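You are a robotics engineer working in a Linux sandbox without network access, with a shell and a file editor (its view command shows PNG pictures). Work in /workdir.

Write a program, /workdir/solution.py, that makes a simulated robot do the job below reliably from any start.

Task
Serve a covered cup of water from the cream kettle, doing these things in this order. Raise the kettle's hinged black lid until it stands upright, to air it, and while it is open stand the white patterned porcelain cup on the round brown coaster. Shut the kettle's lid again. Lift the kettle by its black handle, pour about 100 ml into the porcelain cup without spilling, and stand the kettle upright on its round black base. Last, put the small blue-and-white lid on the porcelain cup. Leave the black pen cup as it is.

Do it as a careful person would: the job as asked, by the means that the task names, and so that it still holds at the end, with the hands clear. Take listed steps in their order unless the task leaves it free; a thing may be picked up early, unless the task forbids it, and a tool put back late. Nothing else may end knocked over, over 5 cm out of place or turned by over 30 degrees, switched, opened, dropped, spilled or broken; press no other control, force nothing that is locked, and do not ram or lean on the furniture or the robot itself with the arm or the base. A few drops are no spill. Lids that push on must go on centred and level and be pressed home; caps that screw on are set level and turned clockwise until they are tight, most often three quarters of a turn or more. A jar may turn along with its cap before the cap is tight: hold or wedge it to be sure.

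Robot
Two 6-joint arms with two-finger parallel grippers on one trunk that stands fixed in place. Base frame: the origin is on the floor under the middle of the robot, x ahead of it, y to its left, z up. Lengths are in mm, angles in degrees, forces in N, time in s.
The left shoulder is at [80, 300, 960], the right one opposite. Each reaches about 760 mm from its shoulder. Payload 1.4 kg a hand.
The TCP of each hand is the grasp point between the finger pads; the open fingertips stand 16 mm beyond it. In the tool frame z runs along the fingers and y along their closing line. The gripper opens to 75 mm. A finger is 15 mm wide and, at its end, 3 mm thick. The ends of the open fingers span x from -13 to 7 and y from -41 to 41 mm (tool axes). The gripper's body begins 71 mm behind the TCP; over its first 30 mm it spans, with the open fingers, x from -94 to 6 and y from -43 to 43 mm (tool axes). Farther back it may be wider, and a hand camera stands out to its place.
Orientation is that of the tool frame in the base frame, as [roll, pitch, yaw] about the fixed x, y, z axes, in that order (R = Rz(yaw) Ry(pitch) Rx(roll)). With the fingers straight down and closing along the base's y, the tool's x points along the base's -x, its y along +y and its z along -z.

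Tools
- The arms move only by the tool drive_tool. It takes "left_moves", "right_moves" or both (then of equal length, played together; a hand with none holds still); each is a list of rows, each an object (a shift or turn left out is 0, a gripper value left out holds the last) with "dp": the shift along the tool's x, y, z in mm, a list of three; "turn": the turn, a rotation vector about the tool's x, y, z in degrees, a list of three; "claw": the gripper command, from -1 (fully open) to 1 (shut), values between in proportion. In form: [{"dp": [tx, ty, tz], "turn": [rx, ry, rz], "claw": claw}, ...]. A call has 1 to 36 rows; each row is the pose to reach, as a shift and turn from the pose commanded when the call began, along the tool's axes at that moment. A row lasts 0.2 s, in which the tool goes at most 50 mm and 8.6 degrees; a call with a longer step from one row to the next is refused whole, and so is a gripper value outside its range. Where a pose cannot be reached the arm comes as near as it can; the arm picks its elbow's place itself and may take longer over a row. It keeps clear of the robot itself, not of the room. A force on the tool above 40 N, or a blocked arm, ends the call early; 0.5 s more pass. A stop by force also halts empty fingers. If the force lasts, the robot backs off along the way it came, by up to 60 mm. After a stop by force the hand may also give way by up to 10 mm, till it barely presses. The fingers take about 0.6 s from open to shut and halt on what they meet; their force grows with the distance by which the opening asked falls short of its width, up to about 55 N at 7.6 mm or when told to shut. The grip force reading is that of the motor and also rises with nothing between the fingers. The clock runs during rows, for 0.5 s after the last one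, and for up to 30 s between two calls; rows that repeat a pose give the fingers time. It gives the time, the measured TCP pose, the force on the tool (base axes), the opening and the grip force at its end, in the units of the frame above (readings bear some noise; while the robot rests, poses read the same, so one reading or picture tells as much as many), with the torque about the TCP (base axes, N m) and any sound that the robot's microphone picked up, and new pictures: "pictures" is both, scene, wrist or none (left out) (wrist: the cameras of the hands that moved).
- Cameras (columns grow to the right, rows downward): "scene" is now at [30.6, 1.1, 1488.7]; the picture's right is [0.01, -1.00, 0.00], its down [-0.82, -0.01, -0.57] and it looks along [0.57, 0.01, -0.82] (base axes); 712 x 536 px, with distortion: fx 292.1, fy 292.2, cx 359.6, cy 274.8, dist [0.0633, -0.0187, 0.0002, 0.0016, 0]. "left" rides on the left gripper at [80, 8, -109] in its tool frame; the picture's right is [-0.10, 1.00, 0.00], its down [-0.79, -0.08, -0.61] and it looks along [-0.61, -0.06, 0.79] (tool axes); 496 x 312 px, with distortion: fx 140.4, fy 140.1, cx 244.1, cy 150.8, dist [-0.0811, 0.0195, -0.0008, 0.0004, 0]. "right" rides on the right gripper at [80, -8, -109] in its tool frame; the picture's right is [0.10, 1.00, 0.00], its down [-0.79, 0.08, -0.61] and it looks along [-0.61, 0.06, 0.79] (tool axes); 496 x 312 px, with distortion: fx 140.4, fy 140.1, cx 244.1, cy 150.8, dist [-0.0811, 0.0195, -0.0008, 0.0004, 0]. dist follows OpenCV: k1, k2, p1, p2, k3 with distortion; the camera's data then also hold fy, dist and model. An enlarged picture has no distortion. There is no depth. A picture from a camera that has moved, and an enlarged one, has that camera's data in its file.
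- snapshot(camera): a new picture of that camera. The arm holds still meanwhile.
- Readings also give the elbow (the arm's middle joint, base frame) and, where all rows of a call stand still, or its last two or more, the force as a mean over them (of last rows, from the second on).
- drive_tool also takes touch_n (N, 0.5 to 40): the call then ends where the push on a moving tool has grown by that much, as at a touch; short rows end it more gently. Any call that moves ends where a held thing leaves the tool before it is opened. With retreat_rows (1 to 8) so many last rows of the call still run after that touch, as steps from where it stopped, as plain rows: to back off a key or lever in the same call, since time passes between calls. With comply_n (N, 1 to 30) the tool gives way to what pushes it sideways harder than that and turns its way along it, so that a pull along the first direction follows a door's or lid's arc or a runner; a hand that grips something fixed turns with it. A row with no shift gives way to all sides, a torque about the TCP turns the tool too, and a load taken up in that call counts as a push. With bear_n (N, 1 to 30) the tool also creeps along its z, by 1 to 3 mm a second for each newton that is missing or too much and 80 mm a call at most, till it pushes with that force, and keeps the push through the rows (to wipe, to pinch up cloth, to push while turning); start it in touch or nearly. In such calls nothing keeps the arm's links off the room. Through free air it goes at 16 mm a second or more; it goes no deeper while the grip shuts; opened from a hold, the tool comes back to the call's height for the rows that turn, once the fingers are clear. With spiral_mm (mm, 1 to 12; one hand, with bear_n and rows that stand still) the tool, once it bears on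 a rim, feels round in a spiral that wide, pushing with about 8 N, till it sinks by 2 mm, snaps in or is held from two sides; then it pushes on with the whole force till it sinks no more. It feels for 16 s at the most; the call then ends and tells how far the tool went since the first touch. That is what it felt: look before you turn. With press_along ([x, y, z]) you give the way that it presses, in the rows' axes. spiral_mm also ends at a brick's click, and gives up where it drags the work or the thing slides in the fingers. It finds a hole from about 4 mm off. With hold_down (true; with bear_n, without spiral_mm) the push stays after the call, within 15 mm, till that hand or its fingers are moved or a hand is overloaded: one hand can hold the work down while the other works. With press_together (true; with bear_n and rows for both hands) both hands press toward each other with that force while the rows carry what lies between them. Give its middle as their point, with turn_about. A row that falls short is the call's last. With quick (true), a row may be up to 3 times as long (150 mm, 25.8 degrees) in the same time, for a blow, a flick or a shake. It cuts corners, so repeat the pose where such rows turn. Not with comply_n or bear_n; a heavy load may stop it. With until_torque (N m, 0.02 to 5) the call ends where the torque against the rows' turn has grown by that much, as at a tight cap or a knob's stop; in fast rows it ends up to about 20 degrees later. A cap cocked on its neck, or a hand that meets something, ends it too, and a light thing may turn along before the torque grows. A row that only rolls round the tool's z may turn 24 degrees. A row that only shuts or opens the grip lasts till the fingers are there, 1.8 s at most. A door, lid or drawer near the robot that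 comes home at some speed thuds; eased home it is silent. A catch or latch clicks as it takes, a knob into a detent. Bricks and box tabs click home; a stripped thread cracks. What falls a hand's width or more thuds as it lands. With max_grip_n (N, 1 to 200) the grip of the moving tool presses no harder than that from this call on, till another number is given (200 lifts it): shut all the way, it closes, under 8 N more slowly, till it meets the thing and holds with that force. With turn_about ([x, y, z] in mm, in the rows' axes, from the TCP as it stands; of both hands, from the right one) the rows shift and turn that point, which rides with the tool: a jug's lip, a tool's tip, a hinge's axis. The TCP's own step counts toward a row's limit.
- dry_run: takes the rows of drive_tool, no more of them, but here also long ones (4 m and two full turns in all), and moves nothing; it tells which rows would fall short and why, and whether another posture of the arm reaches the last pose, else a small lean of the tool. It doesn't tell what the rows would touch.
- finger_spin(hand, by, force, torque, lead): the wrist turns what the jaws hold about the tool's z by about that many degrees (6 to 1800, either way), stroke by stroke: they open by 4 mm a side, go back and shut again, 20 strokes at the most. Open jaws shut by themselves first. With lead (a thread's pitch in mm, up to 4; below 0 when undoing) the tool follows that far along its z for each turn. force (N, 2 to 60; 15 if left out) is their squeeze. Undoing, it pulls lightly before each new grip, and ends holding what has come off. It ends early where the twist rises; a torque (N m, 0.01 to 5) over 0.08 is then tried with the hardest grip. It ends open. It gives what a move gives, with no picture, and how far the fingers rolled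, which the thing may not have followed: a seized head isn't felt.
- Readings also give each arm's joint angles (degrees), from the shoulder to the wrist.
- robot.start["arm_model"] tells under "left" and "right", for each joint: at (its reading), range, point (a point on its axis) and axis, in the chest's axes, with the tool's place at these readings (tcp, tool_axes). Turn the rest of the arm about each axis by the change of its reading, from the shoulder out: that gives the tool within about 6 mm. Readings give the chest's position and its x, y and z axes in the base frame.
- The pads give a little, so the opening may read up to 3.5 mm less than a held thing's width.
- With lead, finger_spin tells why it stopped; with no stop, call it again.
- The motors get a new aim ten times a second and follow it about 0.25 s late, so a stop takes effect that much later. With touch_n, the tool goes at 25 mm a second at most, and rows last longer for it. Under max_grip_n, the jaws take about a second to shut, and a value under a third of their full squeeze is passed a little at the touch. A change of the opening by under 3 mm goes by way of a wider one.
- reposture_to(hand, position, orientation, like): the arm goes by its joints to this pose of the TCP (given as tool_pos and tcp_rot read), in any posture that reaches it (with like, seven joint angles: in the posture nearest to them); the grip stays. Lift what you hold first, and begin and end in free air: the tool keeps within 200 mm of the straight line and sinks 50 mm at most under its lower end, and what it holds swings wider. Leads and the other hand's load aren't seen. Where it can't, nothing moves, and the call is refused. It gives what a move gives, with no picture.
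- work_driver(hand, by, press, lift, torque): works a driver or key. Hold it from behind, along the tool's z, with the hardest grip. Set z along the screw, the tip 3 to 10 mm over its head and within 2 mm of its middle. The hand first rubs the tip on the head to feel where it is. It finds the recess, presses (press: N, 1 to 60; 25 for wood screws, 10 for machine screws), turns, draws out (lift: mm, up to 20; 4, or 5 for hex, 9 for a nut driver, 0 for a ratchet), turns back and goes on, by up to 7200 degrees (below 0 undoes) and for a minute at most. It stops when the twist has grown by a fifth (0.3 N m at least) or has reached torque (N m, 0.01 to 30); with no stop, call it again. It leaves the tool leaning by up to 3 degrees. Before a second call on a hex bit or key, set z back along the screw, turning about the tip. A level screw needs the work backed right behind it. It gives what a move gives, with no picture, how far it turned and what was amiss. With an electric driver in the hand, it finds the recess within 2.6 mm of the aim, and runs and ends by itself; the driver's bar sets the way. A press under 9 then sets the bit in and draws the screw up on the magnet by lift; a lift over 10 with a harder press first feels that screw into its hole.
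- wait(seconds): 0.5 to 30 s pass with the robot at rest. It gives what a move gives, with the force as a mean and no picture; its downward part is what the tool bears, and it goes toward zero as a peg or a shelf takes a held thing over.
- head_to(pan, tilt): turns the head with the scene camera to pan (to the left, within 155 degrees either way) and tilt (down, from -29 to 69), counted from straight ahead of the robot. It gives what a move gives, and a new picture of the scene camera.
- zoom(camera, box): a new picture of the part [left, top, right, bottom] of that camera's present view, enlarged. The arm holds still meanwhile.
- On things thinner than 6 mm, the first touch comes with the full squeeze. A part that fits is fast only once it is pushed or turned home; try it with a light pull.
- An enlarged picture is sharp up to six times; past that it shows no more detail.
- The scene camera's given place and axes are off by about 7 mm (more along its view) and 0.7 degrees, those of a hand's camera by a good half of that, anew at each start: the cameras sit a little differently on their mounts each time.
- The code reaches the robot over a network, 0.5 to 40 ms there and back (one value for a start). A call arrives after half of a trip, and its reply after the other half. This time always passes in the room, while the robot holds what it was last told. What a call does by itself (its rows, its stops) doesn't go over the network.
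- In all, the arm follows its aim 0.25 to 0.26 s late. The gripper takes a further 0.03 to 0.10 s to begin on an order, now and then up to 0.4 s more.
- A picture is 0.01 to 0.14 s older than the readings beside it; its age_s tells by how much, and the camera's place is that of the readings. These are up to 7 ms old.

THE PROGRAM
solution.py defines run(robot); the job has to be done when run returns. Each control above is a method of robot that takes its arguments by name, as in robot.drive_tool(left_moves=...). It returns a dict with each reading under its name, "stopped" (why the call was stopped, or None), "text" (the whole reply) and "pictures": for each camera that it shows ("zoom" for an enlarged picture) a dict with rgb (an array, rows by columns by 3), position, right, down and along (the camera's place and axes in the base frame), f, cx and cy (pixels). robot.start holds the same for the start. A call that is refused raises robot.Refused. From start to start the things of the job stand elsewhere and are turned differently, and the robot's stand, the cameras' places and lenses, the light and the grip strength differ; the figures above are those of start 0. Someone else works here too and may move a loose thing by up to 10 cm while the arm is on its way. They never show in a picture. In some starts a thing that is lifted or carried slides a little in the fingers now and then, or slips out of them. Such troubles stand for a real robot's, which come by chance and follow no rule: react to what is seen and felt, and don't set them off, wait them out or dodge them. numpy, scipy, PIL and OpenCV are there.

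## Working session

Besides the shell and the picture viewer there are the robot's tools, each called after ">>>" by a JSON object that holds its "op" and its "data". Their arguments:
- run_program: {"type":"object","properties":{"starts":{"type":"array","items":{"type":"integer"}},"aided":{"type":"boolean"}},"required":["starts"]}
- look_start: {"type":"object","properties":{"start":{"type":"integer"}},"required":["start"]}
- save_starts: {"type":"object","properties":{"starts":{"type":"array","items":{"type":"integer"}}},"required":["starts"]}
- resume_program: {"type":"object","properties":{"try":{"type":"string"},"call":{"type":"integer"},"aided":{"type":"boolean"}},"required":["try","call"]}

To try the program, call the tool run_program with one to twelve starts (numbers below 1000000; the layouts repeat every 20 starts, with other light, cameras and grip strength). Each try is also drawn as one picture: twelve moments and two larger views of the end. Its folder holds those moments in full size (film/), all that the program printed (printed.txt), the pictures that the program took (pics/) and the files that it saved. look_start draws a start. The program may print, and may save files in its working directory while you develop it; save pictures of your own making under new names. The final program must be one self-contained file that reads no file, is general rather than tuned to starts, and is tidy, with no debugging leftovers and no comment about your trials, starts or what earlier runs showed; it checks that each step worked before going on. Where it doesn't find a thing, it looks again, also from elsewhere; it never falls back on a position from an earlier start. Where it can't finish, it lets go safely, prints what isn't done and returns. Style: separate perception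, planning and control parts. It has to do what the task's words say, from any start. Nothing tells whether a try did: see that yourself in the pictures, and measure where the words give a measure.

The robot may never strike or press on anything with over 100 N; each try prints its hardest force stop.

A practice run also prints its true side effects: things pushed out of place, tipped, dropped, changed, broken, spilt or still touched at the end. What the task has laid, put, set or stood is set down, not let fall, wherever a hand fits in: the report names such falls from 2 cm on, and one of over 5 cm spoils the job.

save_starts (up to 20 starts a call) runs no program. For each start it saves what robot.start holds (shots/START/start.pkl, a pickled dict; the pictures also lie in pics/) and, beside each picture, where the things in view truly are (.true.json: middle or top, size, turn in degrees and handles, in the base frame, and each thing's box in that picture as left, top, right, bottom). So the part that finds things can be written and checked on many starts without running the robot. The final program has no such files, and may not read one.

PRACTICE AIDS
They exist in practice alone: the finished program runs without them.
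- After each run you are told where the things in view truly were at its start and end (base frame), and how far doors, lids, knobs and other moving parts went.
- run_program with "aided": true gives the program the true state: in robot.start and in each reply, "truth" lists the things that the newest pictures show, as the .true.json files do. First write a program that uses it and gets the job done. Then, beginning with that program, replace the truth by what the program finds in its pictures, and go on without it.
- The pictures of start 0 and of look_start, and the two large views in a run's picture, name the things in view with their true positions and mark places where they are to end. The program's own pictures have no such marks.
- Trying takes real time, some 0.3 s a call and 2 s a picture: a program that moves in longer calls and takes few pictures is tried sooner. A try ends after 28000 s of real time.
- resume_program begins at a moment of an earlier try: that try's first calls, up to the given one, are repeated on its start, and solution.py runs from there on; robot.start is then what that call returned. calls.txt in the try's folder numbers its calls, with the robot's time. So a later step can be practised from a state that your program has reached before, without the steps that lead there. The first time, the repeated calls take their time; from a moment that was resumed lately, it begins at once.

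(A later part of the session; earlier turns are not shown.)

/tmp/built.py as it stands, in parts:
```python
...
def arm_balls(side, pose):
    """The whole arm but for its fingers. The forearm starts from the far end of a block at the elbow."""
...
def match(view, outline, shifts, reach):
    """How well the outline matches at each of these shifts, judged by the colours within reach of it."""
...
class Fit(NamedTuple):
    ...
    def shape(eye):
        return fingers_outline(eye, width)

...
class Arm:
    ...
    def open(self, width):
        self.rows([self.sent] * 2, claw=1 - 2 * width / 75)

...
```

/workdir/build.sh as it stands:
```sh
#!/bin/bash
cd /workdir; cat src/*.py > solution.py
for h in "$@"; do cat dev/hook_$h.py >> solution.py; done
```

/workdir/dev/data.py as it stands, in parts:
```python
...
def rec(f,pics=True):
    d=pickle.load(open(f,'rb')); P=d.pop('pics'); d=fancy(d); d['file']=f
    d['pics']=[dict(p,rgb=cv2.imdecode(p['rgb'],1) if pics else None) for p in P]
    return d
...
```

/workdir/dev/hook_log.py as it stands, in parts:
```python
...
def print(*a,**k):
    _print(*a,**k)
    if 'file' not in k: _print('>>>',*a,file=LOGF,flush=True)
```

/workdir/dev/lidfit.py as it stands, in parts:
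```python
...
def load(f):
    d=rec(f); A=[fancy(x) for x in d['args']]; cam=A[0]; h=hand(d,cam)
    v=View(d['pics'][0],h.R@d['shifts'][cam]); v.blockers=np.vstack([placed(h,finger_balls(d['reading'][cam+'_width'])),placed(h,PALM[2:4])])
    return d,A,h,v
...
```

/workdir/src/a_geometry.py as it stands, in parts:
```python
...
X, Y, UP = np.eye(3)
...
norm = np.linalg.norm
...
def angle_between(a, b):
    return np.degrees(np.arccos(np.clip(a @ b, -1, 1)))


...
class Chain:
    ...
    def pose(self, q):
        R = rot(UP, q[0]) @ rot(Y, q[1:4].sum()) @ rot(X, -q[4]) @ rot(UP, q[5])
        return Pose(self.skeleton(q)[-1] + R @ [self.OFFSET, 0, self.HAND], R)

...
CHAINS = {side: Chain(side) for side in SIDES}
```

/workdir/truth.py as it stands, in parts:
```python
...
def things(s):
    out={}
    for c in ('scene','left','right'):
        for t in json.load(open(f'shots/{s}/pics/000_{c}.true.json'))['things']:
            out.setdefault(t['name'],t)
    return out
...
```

View /workdir/runs/048_start77/film.png

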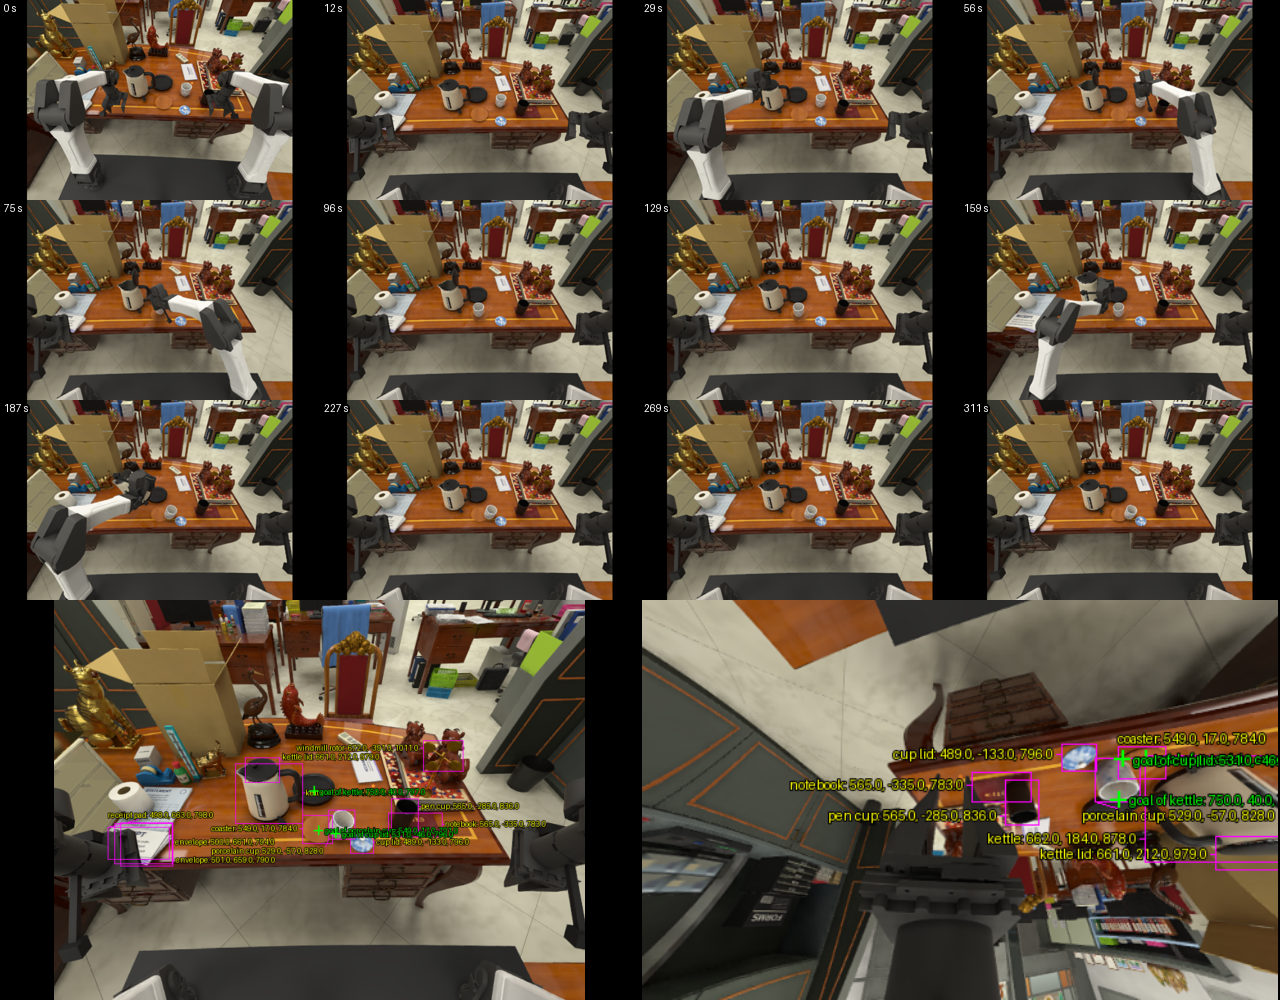

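```bash
cd /workdir; for s in 77 62; do grep -A9 "SLIP INJ" runs/048_start$s/log.txt | sed -E 's/q \[.*W/W/; s/F \[[^]]*\]//; s/; the commanded.*//' | cut -c1-170; done; python - <<'EOF'
exec(open('/workdir/dev/data.py').read())
for f in sorted(glob.glob('/workdir/runs/048_start77/d0[56]*.pkl'))[:12]:
    d=rec(f,False); print(f[-20:-4],d['reading']['t'],d['truth']['cup'].p,d['truth']['kettle'].p,'%.0f'%angle_between(d['truth']['kettle'].R[:,2],UP))
EOF
grep -n "driv\|>>>" runs/048_start70/log.txt | grep " r \[\|>>>" | cut -c1-110 | awk 'NR>12' | head -40
```

```text
>>> SLIP INJECTED tilt0
    #157 168.3 driv l [ 582.3   72.  1033. ]  w 27.0 57.0 stopped in row 4 (left hand): the arm was blocked
d054 169.3 follow kettle 0.66/0.37 err [ 4.2 -2.3 -0.4] [ 0.1 -0.1  2. ] moved [  -2.5 -121.8  -37.9] [-9.5 46.6 13.8] tilt 38.3  1.4s 
>>> While trying to pour the water: the kettle has slipped in the fingers.
d055 171.8 follow kettle 0.66/0.37 err [ 4.3 -1.7 -1. ] [ 0.3 -0.4  1.7] moved [ 0.   0.3 -0.5] [-0.  -0.1 -0.4] tilt 38.1  0.1s 
    #162 172.7 repo l [ 581.8   62.5 1076.5]  w 26.7 57.3   W 11.5 goalerr [ 0.2 -0.9 -9.8]
    #163 173.5 repo l [ 575.3   54.1 1082.6]  w 26.7 56.9   W 11.5 goalerr [-1.1 -1.  -0.1]
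    #164 174.2 repo l [ 571.7   46.4 1074.7]  w 26.7 56.8   W 11.5 goalerr [ 0.5 -0.2 -3. ]
    #165 174.9 repo l [ 566.6   37.8 1068.1]  w 26.7 56.8   W 11.5 goalerr [ 0.6 -0.2 -3.4]
d056 175.9 follow kettle 0.75/0.31 err [ 1.5 -4.9  1.5] [-0.8 -0.6  0.5] moved [-2.  -3.  -0.3] [ 0.5  0.7 -0.9] tilt 27.7  0.1s 
>>> SLIP INJECTED tilt30
    #252 257.7 driv r [ 472.2 -334.  1040.4]  w 25.6 56.0 stopped in row 4 (right hand): the arm was blocked
d073 258.7 follow kettle 0.30/0.70 err [-61.3 -49.   16.3] [-14.9  10.6 -18.9] moved [-26.2 -76.8  10.7] [-0.6 27.5 10.8] tilt 57.8 IGNORED 1.3s 
    #255 260.9 repo r [ 480.1 -322.8 1077.3]  w 25.6 55.8   W 11.5 goalerr [-0.1  0.4 -1.3]
    #256 261.6 repo r [ 479.9 -311.5 1082.3]  w 25.6 55.8   W 11.5 goalerr [0.2 1.4 2.5]
    #257 262.4 repo r [ 479.7 -301.3 1081.4]  w 25.6 56.2   W 11.5 goalerr [0.4 1.5 1.1]
    #258 263.2 repo r [ 479.  -291.9 1080.1]  w 25.6 56.0   W 11.5 goalerr [-0.   1.1  0.2]
d074 264.2 follow kettle 0.30/0.50 err [-57.  -46.8  39.2] [-16.7   5.  -20.1] moved [-25.9 -76.2  38.1] [-2.1 30.4 14. ] tilt 74.4 IGNORED 1.4s 
    #261 266.4 repo r [ 481.7 -279.  1074. ]  w 25.6 56.5   W 11.5 goalerr [ 1.2  1.4 -3.8]
    #262 267.1 repo r [ 483.  -266.9 1070.9]  w 25.6 55.5   W 11.5 goalerr [ 1.1  1.3 -4.1]
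77/d050_close_up 144.4 [551.   23.  787.5] [660.  219.9 779.9] 0
rt77/d051_follow 155.4 [551.   23.  787.5] [655.9 220.4 817.6] 1
rt77/d052_follow 156.6 [551.   23.  787.5] [656.  220.1 817.7] 1
rt77/d053_follow 162.2 [551.   23.  787.5] [657.8 218.2 900.7] 1
rt77/d054_follow 169.3 [529.  -57.  785.5] [559.7  53.8 825.3] 38
rt77/d055_follow 171.8 [529.  -57.  785.5] [559.7  53.7 825.2] 38
rt77/d056_follow 175.9 [529.  -57.  785.5] [566.4  58.3 857.6] 27
rt77/d057_follow 182.0 [529.  -57.  785.5] [571.6  74.2 910.1] 24
rt77/d058_follow 187.3 [529.  -57.  785.5] [608.5 137.4 908.3] 27
rt77/d059_follow 192.6 [529.  -57.  785.5] [647.8 202.4 906.2] 29
rt77/d060_follow 197.9 [529.  -57.  785.5] [662.1 229.5 864.7] 30
rt77/d061_follow 199.8 [529.  -57.  785.5] [660.9 229.6 849.8] 30
55:    #63 74.4 driv r [ 705.4 -200.3  890.1] F [-2.   0.  -5.3] w 6.8 43.2  
59:    #69 80.4 driv r [526.9 -79.6 916.9] F [ 5.9  2.6 -2.9] w 6.8 43.1  
66:    #79 85.5 driv r [528.3 -74.5 899.3] F [-4.5 -2.5 -1. ] w 6.8 43.4  
70:    #85 88.9 driv r [530.2 -74.5 894.3] F [ 0.1 -0.5  0.2] w 6.8 43.1  
71:    #87 91.1 driv r [528.2 -73.8 891.8] F [ 3.3  0.7 -1.1] w 6.8 42.7  
77:    #93 95.9 driv r [531.4 -71.9 886.7] F [0.6 0.3 0.9] w 21.8 0.0  
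78:    #94 97.9 driv r [500.3 -87.3 935. ] F [ 3.   2.1 -0.6] w 21.8 0.1  
79:    #95 102.4 driv r [ 239.2 -389.5 1029.7] F [ 0.2  0.5 -1.2] w 21.8 0.1  
113:    #130 143.4 driv r [ 239.1 -389.7 1031.1] F [ 0.3  0.7 -0.4] w 45.8 0.0  
114:    #131 150.0 driv r [561.4  32.8 957.9] F [-0.7 -2.1  1.5] w 45.8 0.1  
117:    #134 151.9 driv r [598.7  37.  983. ] F [-7.3 -4.4  3.5] w 45.8 0.0  
119:    #136 153.4 driv r [630.2  37.6 982.4] F [-4.6 -3.1  1.9] w 45.8 0.1  
121:    #138 154.8 driv r [651.3  39.8 981.1] F [-4.9 -2.2  1.3] w 45.8 0.1  
122:    #139 155.6 driv r [651.2  40.5 981.9] F [ 1.7  0.9 -1. ] w 45.8 0.0  
123:    #140 156.7 driv r [651.4  40.5 979.9] F [-0.8 -0.4 -0.2] w 24.4 52.1  
208:>>> SLIP INJECTED tilt78
209:    #238 224.2 driv r [ 561.  -159.3 1007.1] F [-2.1 -1.1  0. ] w 23.8 51.8 stopped in row 4 (right hand):
230:>>> While trying to pour the water: the cup is not seen where the water is to go.
302:    #342 317.9 driv r [658.4  36.7 986.8] F [2.9 1.9 0.5] w 45.7 0.2  
303:    #343 320.0 driv r [573.2  39.4 970.7] F [ 3.2  2.5 -2.8] w 45.7 0.0  
304:    #344 327.0 driv r [ 238.9 -390.  1030.6] F [2.5 0.4 1.5] w 45.7 0.1  
312:    #353 330.5 driv r [ 238.7 -390.2 1030.5] F [1.1 0.1 1.6] w 39.7 0.1  
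313:    #354 334.6 driv r [480.7 -43.9 936.3] F [-8.5 -6.4 -3.3] w 39.7 0.0  
316:    #357 336.2 driv r [503.3 -30.3 920. ] F [-2.9 -0.6 -0.3] w 39.7 0.1  
317:    #358 337.3 driv r [502.  -30.8 918.2] F [-1.5 -0.7  1.1] w 39.7 0.1  
319:    #360 338.7 driv r [508.8 -29.2 895.7] F [-0.6  0.7  2.6] w 39.7 0.1  
321:    #362 339.9 driv r [513.2 -28.2 879.2] F [-1.  -0.5  1.3] w 39.7 0.0  
322:    #363 341.1 driv r [510.8 -27.4 873.7] F [-3.1 -1.4 -0.5] w 39.7 0.0  
323:    #364 342.2 driv r [512.6 -28.2 874.5] F [-0.1  1.  -1.8] w 39.7 0.1  
324:    #365 343.3 driv r [512.  -27.8 875.9] F [-3.6 -2.1 -2.2] w 39.7 0.1  
325:    #366 344.1 driv r [512.  -28.  875.5] F [1.2 1.6 0.4] w 39.7 0.1  
326:    #367 346.9 driv r [511.9 -28.2 875.5] F [ 0.  -0.1  0.3] w 6.1 26.9  
328:    #370 350.0 driv r [511.3 -29.8 890.8] F [ 0.3  0.8 -4.1] w 6.1 26.7  
332:    #376 354.5 driv r [531.2 -74.7 900.8] F [ 4.4  2.9 -2.6] w 6.1 26.2  
339:    #386 359.5 driv r [533.3 -75.1 892.4] F [0.4 1.2 0.2] w 6.1 26.4  
343:    #392 363.0 driv r [532.4 -76.8 882.2] F [-0.7 -0.5 -0.3] w 6.1 26.7  
349:    #399 368.8 driv r [531.7 -75.6 874.9] F [1.7 0.2 0.4] w 22.1 0.0  
350:    #400 370.8 driv r [511.2 -84.7 934.1] F [ 0.6 -0.9 -2.7] w 22.1 0.1  
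351:    #401 374.5 driv r [ 239.2 -390.2 1031.6] F [2.2 0.5 1. ] w 22.1 0.1  
358:    #408 377.8 driv r [ 238.5 -390.7 1031.4] F [ 3.1 -0.3  1.3] w 46.1 0.1  
```

```bash
cd /workdir; cat > dev/near.py <<'EOF'
# least gap of the arms to the windmill rotor (pen cup + (107,-106), z 1011) over a run
exec(open('/workdir/dev/data.py').read())
import re
for run in sorted(glob.glob('/workdir/runs/%s'%sys.argv[1])):
    fs=sorted(glob.glob(run+'/d*.pkl'))
    if not fs: continue
    T=rec(fs[-1],False)['truth']; c=T['pen cup'].p+[107,-106,0]; c[2]=1011; out=[]
    for l in open(run+'/log.txt'):
        m=re.match(r'\s+#(\d+) ([\d.]+) repo (.) .* q (\[[^]]*\])',l)
        if m:
            side='left' if m[3]=='l' else 'right'; h=CHAINS[side].pose(np.array(eval(m[4]))); b=arm_balls(side,h)
            g=norm(b[:,:3]-c,axis=1)-b[:,3]; out.append((g.min(),m[1],m[2],h.p,b[g.argmin()]))
    print(run[-11:],*min(out,key=lambda o:o[0]))
EOF
python dev/near.py '048_start70'; python dev/near.py '043_*' | cut -c1-100; grep -n "driv" runs/048_start70/log.txt | grep " r \[" | cut -c1-70 | awk 'NR<=12'
```

```text
048_start70 9.550145516523273 469 429.4 [ 695.  -273.3 1030.9] [ 647.2 -454.9 1023.5   36. ]
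043_start54 215.91130852089694 211 203.3 [ 580.7 -324.7 1045. ] [ 512.2 -411.5 1052.1   34. ]
043_start60 114.8909200615943 225 233.4 [ 678.6 -257.4 1015. ] [ 615.4 -434.3 1015.9   36. ]
043_start62 244.7766766356005 350 294.7 [ 651.8 -266.2 1097.6] [ 560.1 -321.5 1069.    34. ]
043_start63 238.58299547328158 174 180.7 [ 566.   -61.4 1025.7] [ 469.9 -108.6  997.4   34. ]
043_start64 56.39914763335459 199 192.6 [ 676.8 -202.5 1032.6] [ 609.4 -377.8 1036.    36. ]
043_start66 215.7264542575759 67 76.1 [648.6 -74.4 852.6] [ 650.2 -107.7  958.3   34. ]
043_start69 86.42597496905985 192 194.2 [ 698.8 -267.8 1023.2] [ 644.  -447.5 1023.7   36. ]
043_start70 25.920723088938225 189 188.1 [ 685.8 -281.3 1034.6] [ 621.9 -457.7 1025.6   36. ]
043_start71 113.65554620950329 211 206.9 [ 702.  -241.  1005.6] [ 637.6 -417.4 1012.6   36. ]
043_start73 92.02332583753306 213 218.7 [ 700.3 -279.1 1012. ] [ 629.3 -452.9 1005.2   36. ]
043_start76 197.7134845711911 312 266.7 [ 646.9 -336.  1028.5] [ 550.3 -385.5 1006.6   34. ]
043_start77 224.99650715567577 62 68.9 [ 631.2 -106.2  879.3] [ 608.9 -141.5  981.9   34. ]
5:    #5 7.1 driv r [ 396.9 -301.1  983.7] F [-6.8 -1.  -2.9] w 75.0 0
7:    #7 9.0 driv r [ 319.2 -345.1 1006.5] F [1.5 0.6 0.9] w 75.0 0.1 
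9:    #9 10.9 driv r [ 239.5 -389.8 1030. ] F [ 1.2 -0.3  1.1] w 75.0 
42:    #49 58.7 driv r [ 238.4 -389.6 1029.4] F [ 0.3  1.  -1. ] w 40.
43:    #50 62.9 driv r [ 666.1 -204.3  915.3] F [-3.7 -1.5  2.3] w 40.
46:    #53 64.5 driv r [ 690.5 -198.9  909. ] F [-6.1 -1.6  0. ] w 40.
48:    #55 65.9 driv r [ 699.6 -198.2  890.8] F [-4.7 -1.   0.9] w 40.
49:    #56 67.0 driv r [ 699.9 -198.4  887.6] F [-6.2  0.   1.1] w 40.
51:    #58 68.2 driv r [ 705.5 -199.   875.8] F [-7.7 -1.4  0.7] w 40.
52:    #59 68.9 driv r [ 705.6 -198.8  876.8] F [ 2.9 -0.3 -0.5] w 40.
53:    #60 71.3 driv r [ 705.8 -198.9  876.6] F [-1.3  0.4  0.8] w 6.8
55:    #63 74.4 driv r [ 705.4 -200.3  890.1] F [-2.   0.  -5.3] w 6.8
```

```bash
cd /workdir; cat truth.py; python - <<'EOF'
import json,glob,numpy as np,collections
rel=collections.defaultdict(list)
for s in range(20):
    T={}
    for f in glob.glob('/workdir/shots/%d/pics/*.true.json'%s):
        d=json.load(open(f)); d=d if isinstance(d,list) else d.get('things',d)
        for t in d: T[t['name']]=t
    p=np.array(T['pen cup']['centre']); 
    print(s,p[:2],np.array(T['kettle base'].get('top',T['kettle base'].get('centre')))[:2]-p[:2],T['pen cup'].get('turn',T['pen cup'].get('yaw')),end=' | ')
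    for n,t in T.items():
        c=t.get('centre',t.get('top'))
        if c is not None: rel[n].append((np.array(c)-[p[0],p[1],0],t.get('size'),t.get('turn',t.get('yaw'))))
print()
for n,v in rel.items():
    a=np.array([x[0] for x in v]); print(n,len(v),a.mean(0).round(),a.std(0).round(),v[0][1],v[0][2])
EOF
```

```text
import json,pickle,sys
import numpy as np
def things(s):
    out={}
    for c in ('scene','left','right'):
        for t in json.load(open(f'shots/{s}/pics/000_{c}.true.json'))['things']:
            out.setdefault(t['name'],t)
    return out
if __name__=='__main__':
  for s in range(20):
    T=things(s)
    d=pickle.load(open(f'shots/{s}/start.pkl','rb'))
    print(s, 'head',d['head pan, tilt'],'chest',d['chest position'], d['scene']['position'] if 'scene' in d else d['pictures']['scene']['position'])
    for n in ('kettle','kettle lid','kettle switch','kettle base','porcelain cup','coaster','cup lid','pen cup'):
        t=T.get(n)
        if t: print('   ',{k:v for k,v in t.items() if k not in('box','moves','now','tilt')})
        else: print('   ',n,'missing')
0 [ 615. -435.] [185. 325.] -90.0 | 1 [ 565. -435.] [185. 325.] -90.0 | 2 [ 615. -435.] [185. 325.] -90.0 | 3 [ 565. -185.] [225. 259.] -90.0 | 4 [ 565. -335.] [185. 325.] -90.0 | 5 [ 565. -385.] [185. 325.] -90.0 | 6 [ 615. -235.] [185. 325.] -90.0 | 7 [ 615. -235.] [185. 325.] -90.0 | 8 [ 515. -135.] [311. 342.] -90.0 | 9 [ 615. -435.] [185. 325.] -90.0 | 10 [ 565. -385.] [185. 325.] -90.0 | 11 [ 615. -435.] [185. 325.] -90.0 | Traceback (most recent call last):
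  File "<stdin>", line 9, in <module>
KeyError: 'kettle base'
```

```bash
cd /workdir; python - <<'EOF'
import numpy as np,collections
from truth import things
rel=collections.defaultdict(list)
for s in range(20):
    T=things(s); p=np.array(T['pen cup']['centre'])
    if s>11: print(s,p[:2],T['pen cup'].get('turn'),end=' | ')
    for n,t in T.items():
        c=t.get('centre',t.get('top'))
        if c is not None: rel[n].append((np.array(c)-[p[0],p[1],0],t.get('size'),t.get('turn',t.get('yaw'))))
print()
for n,v in rel.items():
    a=np.array([x[0] for x in v])
    if a[0][2]>775: print(n,len(v),a.mean(0).round(),a.std(0).round(),v[0][1],v[0][2])
EOF
python - <<'EOF'
import cv2
ims=[cv2.imread('/workdir/runs/043_start%d/film/00_0s.png'%s) for s in (70,)]
print(ims[0].shape)
import glob
f=sorted(glob.glob('/workdir/runs/043_start70/film/*'))
print(f)
a=cv2.imread(f[1]); b=cv2.imread(f[7])
h,w=a.shape[:2]
import numpy as np
cv2.imwrite('/workdir/pics/m.png',np.vstack([cv2.resize(x[int(h*.05):int(h*.62),int(w*.1):int(w*.95)],(1200,600),interpolation=cv2.INTER_CUBIC) for x in (a,b)]))
EOF
```

```text
12 [ 415. -535.] None | 13 [ 615. -435.] None | 14 [ 615. -435.] None | 15 [ 515. -535.] None | 16 [ 615. -435.] None | 17 [ 565. -285.] None | 18 [ 615. -435.] None | 19 [ 565. -385.] None | 
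kettle lid 20 [ 97. 499. 979.] [ 5. 12.  0.] None None
porcelain cup 20 [103. 165. 823.] [37. 29.  0.] [76.0, 74.0, 85.0] -134.0
coaster 20 [-55. 315. 784.] [31. 30.  0.] [128.0, 125.0, 8.0] 170.0
kettle 20 [ 96. 474. 878.] [5. 0. 0.] [219.0, 156.0, 196.0] -90.0
kettle base 19 [200. 322. 797.] [39. 15.  0.] [20.0, 20.0] 90.0
cup lid 20 [-62. 163. 796.] [19. 24.  0.] [80.0, 80.0, 32.0] 179.0
pen cup 20 [  0.   0. 836.] [0. 0. 0.] [72.0, 70.0, 100.0] -90.0
receipt pad 18 [-67. 948. 798.] [0. 0. 0.] [210.0, 100.0, 4.0] -98.0
envelope 18 [-65. 946. 793.] [0. 1. 1.] [220.0, 110.0, 4.0] -105.0
notebook 20 [  0. -50. 783.] [0. 0. 0.] [170.0, 100.0, 6.0] -90.0
kettle switch 18 [ -2. 450. 802.] [0. 0. 0.] None None
paper stack 16 [ 69. 950. 784.] [0. 0. 0.] [200.0, 280.0, 8.0] -93.0
tissue roll 15 [ 90. 997. 839.] [0. 0. 0.] [96.0, 91.0, 102.0] -90.0
brass windmill 18 [ 120. -115.  921.] [0. 0. 0.] [56.0, 56.0, 190.0] -125.0
windmill rotor 18 [ 107. -106. 1011.] [0. 0. 0.] None None
guardian lion 2 [ 220. -219.  907.] [0. 0. 0.] [221.0, 114.0, 167.0] 2.0
sample album 2 [ 260. -165.  807.] [0. 0. 0.] [210.0, 360.0, 38.0] -93.0
balm bottle 2 [250. 885. 832.] [0. 0. 0.] [44.0, 43.0, 105.0] -90.0
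desk thermometer 1 [270. 844. 908.] [0. 0. 0.] [30.0, 50.0, 256.0] -89.0
tape dispenser 1 [ 255. 1000.  816.] [0. 0. 0.] [130.0, 55.0, 72.0] -85.0
bull figurine 1 [302. 769. 862.] [0. 0. 0.] [143.0, 73.0, 167.0] -80.0
middle plastic drawer 1 [  11. 1188.  890.] [0. 0. 0.] None None
(400, 640, 3)
['/workdir/runs/043_start70/film/00_0s.png', '/workdir/runs/043_start70/film/01_17s.png', '/workdir/runs/043_start70/film/02_39s.png', '/workdir/runs/043_start70/film/03_64s.png', '/workdir/runs/043_start70/film/04_82s.png', '/workdir/runs/043_start70/film/05_107s.png', '/workdir/runs/043_start70/film/06_129s.png', '/workdir/runs/043_start70/film/07_162s.png', '/workdir/runs/043_start70/film/08_190s.png', '/workdir/runs/043_start70/film/09_236s.png', '/workdir/runs/043_start70/film/10_277s.png', '/workdir/runs/043_start70/film/11_327s.png']
```

View /workdir/pics/m.png

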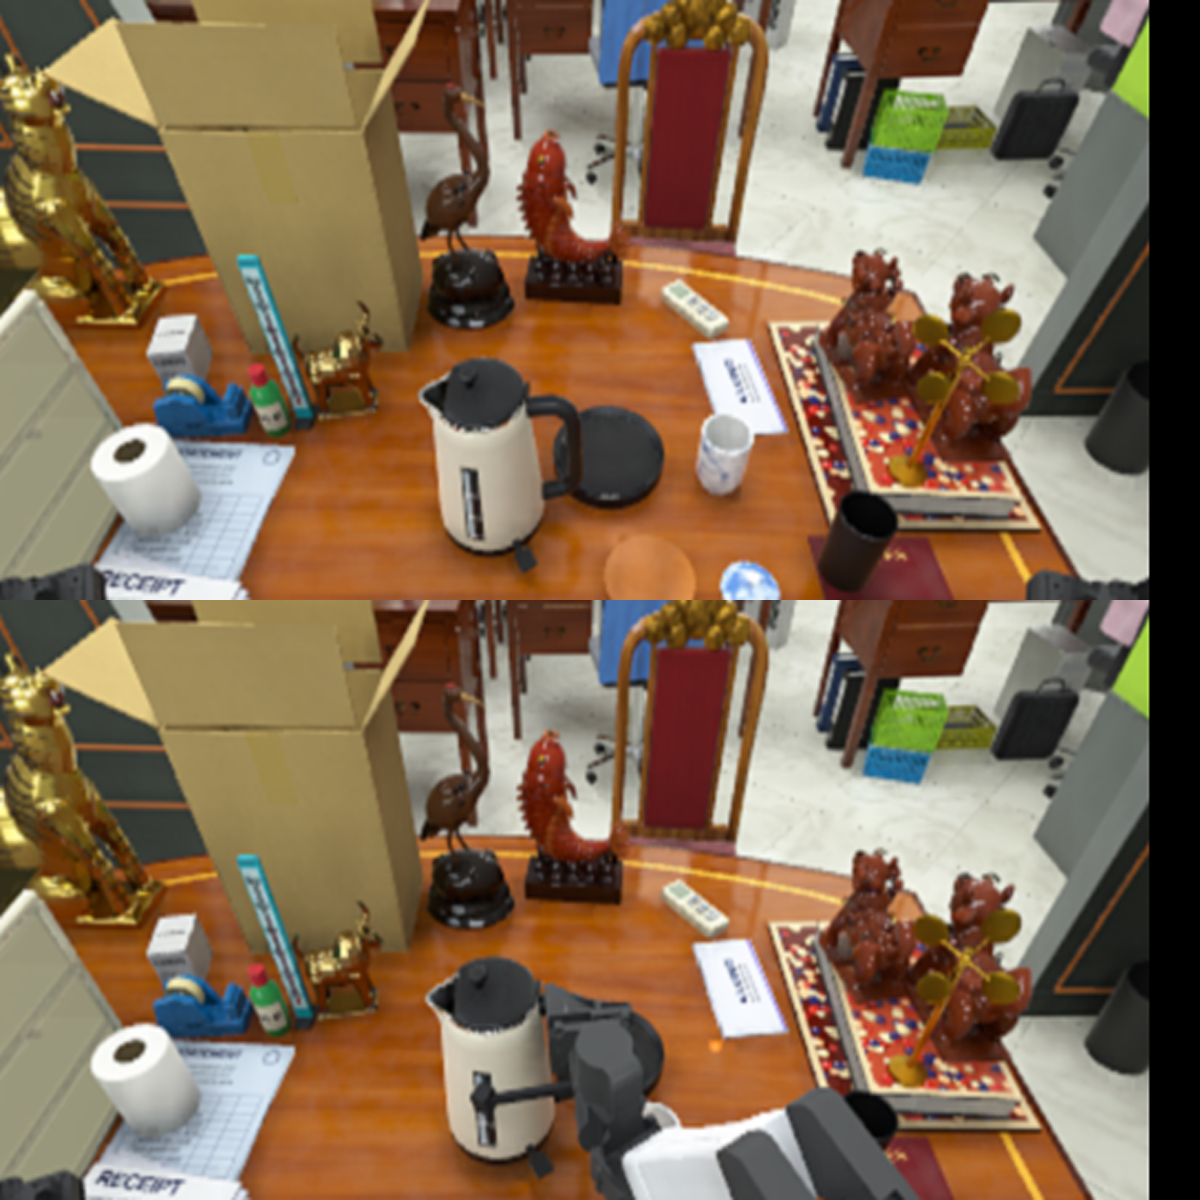

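```bash
cd /workdir; cat dev/plantest.py; cat dev/mc.py; ./build.sh log; cd /tmp; (python /workdir/dev/plantest.py 0 1 2 3 4 5 6 7 8 9 > /tmp/p0a.txt &  python /workdir/dev/plantest.py 10 11 12 13 14 15 16 17 18 19 > /tmp/p0b.txt; wait); cat /tmp/p0a.txt /tmp/p0b.txt > /tmp/p0.txt; head -2 /tmp/p0.txt
```

```text
import sys,time,pickle
sys.path.insert(0,'/workdir')
exec(open('/workdir/solution.py').read())
import os; os.chdir('/workdir')
from truth import things
for s in map(int,sys.argv[1:]):
    T=true_things(things(s).values()); T.setdefault('base',Pose(np.array([724,-219,780.]))); th={n:T[n] for n in ('kettle','cup','cup lid','coaster','base','pen cup') if n in T}; th['kettle']=th['kettle'].upright()
    sc=Scene(th,0,np.array([35,0,1495.])); t=time.time(); out=[]
    def d(g,thing):
        h=g.at(thing); return '%s h%.0f p%.0f'%(g.side[0],bearing_of(h.R[:,2]),np.degrees(np.arcsin(-h.R[2,2])))+' R%.0f'%CHAINS[g.side].room(h)
    try:
        g=best(knob_grasps(sc),"knob"); out.append('knob '+d(g,sc.things['kettle']))
        sc=sc._replace(lid_angle=82); g=best(cup_grasps(sc),"cup"); goal=Pose(sc.seat("cup"),g.turn); out.append('cup '+d(g,sc.things['cup'])+'>'+d(g,goal))
        w=carry_way(Room(sc,g.side,'coaster','cup'),'cup',sc.things['cup'].shifted(20*UP),goal.shifted(22*UP),g.at); out.append('z%.0f'%(w[2].p[2]-780))
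        sc=sc.having('cup',goal); best(knob_grasps(sc),"knob"); sc=sc._replace(lid_angle=0)
        g=best(handle_grasps(sc,True),"handle"); out.append('handle '+d(g,sc.things['kettle']))
        up=lift_goal(Room(sc,g.side,held='kettle'),'kettle',sc.things['kettle'],g.at); out.append('over %.0f>%.0f'%(overreach(g.side,sc.things['kettle']),overreach(g.side,up)))
        mm,_,PO=best_pour(sc,g.side,g.at); b,h=PO.bearing,PO.lookout; pouring=lambda a,b,t:PO.at(t); out.append("pm%.0f sw%d"%(mm,PO.swing)); P=pouring(goal,b,84); v=view_into_cup(sc.eye,goal,pourer_balls(g.side,g.at(P),P)); out.append('b%d v%.1f'%(b,v))
        w=carry_way(Room(sc,g.side,None,'kettle'),'kettle',up,pouring(goal,b,0),g.at); out.append('z%.0f o%.0f m%.0f'%(w[2].p[2]-780,max(overreach(g.side,x) for x in w),Room(sc,g.side,None,'kettle').least(subdivide(w[1:-1],20,10),g.at)))
        if os.environ.get('V'): print('  ',[round(Room(sc,g.side,None,'kettle').margin(g.at(x),x)) for x in [w[0]]+subdivide(w[1:-1],30,10)+[w[-1]]])
        if h: out.append('watch %s'%(h.p-goal.p))
        if max(stand_options(sc,g.side,g.at),key=merit)[0]<=3: g=best(handle_grasps(sc,False),'handle2'); out.append('HANDOVER '+d(g,sc.things['kettle'])); pouring=lambda a,b,t:up
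        st=best(stand_options(sc,g.side,g.at),'stand'); out.append('stand b%.0f over %.0f'%(bearing_of(st.R[:,0]),overreach(g.side,st)))
        w=carry_way(Room(sc,g.side,'base','kettle'),'kettle',pouring(goal,b,0),st.shifted(22*UP),g.at); out.append('z%.0f'%(w[2].p[2]-780))
        if os.environ.get('V'): print('  >',[round(Room(sc,g.side,None,'kettle').margin(g.at(x),x)) for x in [w[0]]+subdivide(w[1:-1],30,10)+[w[-1]]])
        sc=sc.having('kettle',st); g=best(cup_lid_grasps(sc),"lid"); goal=Pose(sc.seat("cup lid"),g.turn); out.append('lid '+d(g,sc.things['cup lid'])+'>'+d(g,goal))
        w=carry_way(Room(sc,g.side,'cup','cup lid'),'cup lid',sc.things['cup lid'].shifted(20*UP),goal.shifted(22*UP),g.at); out.append('z%.0f'%(w[2].p[2]-780))
    except Trouble as e: out.append('TROUBLE %s'%e)
    print(s,' | '.join(out),'%.0fs'%(time.time()-t),flush=True)
# usage: mc.py what n layouts...  : planning chain with a moved thing and hand errors
import sys,time
what,N=sys.argv[1].replace('_',' '),int(sys.argv[2]); S=list(map(int,sys.argv[3:])); sys.argv=['x']
exec(open('/workdir/dev/plantest.py').read())
RAD={'kettle':80,'cup':39,'cup lid':40,'coaster':64,'base':91,'pen cup':38}
def errs(rng,g):
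    sh=rng.normal(0,8,3)+(0,0,-5); tw=matrix(rng.normal(0,2.2,3))
    def f(thing): h=g.at(thing); return Pose(h.p-sh,tw.T@h.R)
    return f
for s in S:
  res=Counter(); notes=[]
  for k in range(N):
    rng=np.random.default_rng(1000*s+k)
    T=true_things(things(s).values()); T.setdefault('base',Pose(np.array([724,-219,780.]))); th={n:T[n] for n in RAD if n in T}; th['kettle']=th['kettle'].upright()
    mv=np.zeros(3)
    while what in th:
        mv=flat(rng.uniform(0,360))*rng.uniform(40,100); p=th[what].p+mv
        if all(apart(p,q.p)>RAD[what]+RAD[n]+15 for n,q in th.items() if n!=what) and (what=='kettle' or apart(p,th['kettle'].at([-122,0,0]))>RAD[what]+25): th[what]=th[what].shifted(mv); break
    sc=Scene(th,0,np.array([35,0,1495.])).shifted(rng.normal(0,6,3)*(1,1,0)); st='knob'
    try:
        best(knob_grasps(sc),"knob"); sc=sc._replace(lid_angle=82); st='cup'
        g=best(cup_grasps(sc),"grasp"); goal=Pose(sc.seat("cup"),g.turn); f=errs(rng,g)
        carry_way(Room(sc,g.side,held='cup'),'cup',Pose(sc.things['cup'].p+20*UP),goal.shifted(28*UP),f)
        sc=sc.having('cup',goal); st='knob2'; best(knob_grasps(sc),"knob"); sc=sc._replace(lid_angle=0); st='kettle'
        g=best(handle_grasps(sc,True),"grasp"); f=errs(rng,g); room=Room(sc,g.side,held='kettle')
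        up=lift_goal(room,'kettle',sc.things['kettle'],f); PO=best([best_pour(sc,g.side,f)],'pour')
        carry_way(room,'kettle',up,PO.at(0),f); st='stand'; frm=PO.at(0)
        if first_of(stand_options(sc,g.side,f)) is NO_WAY:
            res['handover']+=1; g=best(handle_grasps(sc,False),'grasp'); f=errs(rng,g); frm=up; room=Room(sc,g.side,held='kettle')
        K=best(stand_options(sc,g.side,f),'stand'); carry_way(room,'kettle',frm,K.shifted(28*UP),f)
        sc=sc.having('kettle',K); st='lid'; g=best(cup_lid_grasps(sc),"grasp"); f=errs(rng,g)
        carry_way(Room(sc,g.side,held='cup lid'),'cup lid',Pose(sc.things['cup lid'].p+20*UP),Pose(sc.seat("cup lid")+28*UP,g.turn),f)
        res['ok']+=1
    except Trouble as e: res[st+':'+str(e)[19:]]+=1; notes.append('%d:%s'%(k,np.round(mv[:2]).astype(int)))
  print(what,s,dict(res),*notes,flush=True)
0 knob r h20 p2 R13 | cup r h2 p30 R40>r h25 p30 R115 | z30 | handle r h2 p-0 R56 | over 78>23 | pm32 sw0 | b130 v1.0 | z125 o23 m33 | stand b70 over 94 | z52 | lid r h1 p55 R132>r h25 p55 R93 | z115 3s
1 knob l h0 p6 R108 | cup r h2 p25 R60>r h17 p25 R107 | z30 | handle r h2 p-0 R56 | over 35>0 | pm26 sw0 | b130 v1.0 | z52 o42 m18 | stand b90 over 46 | z52 | lid r h1 p55 R102>r h17 p55 R90 | z115 4s
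```

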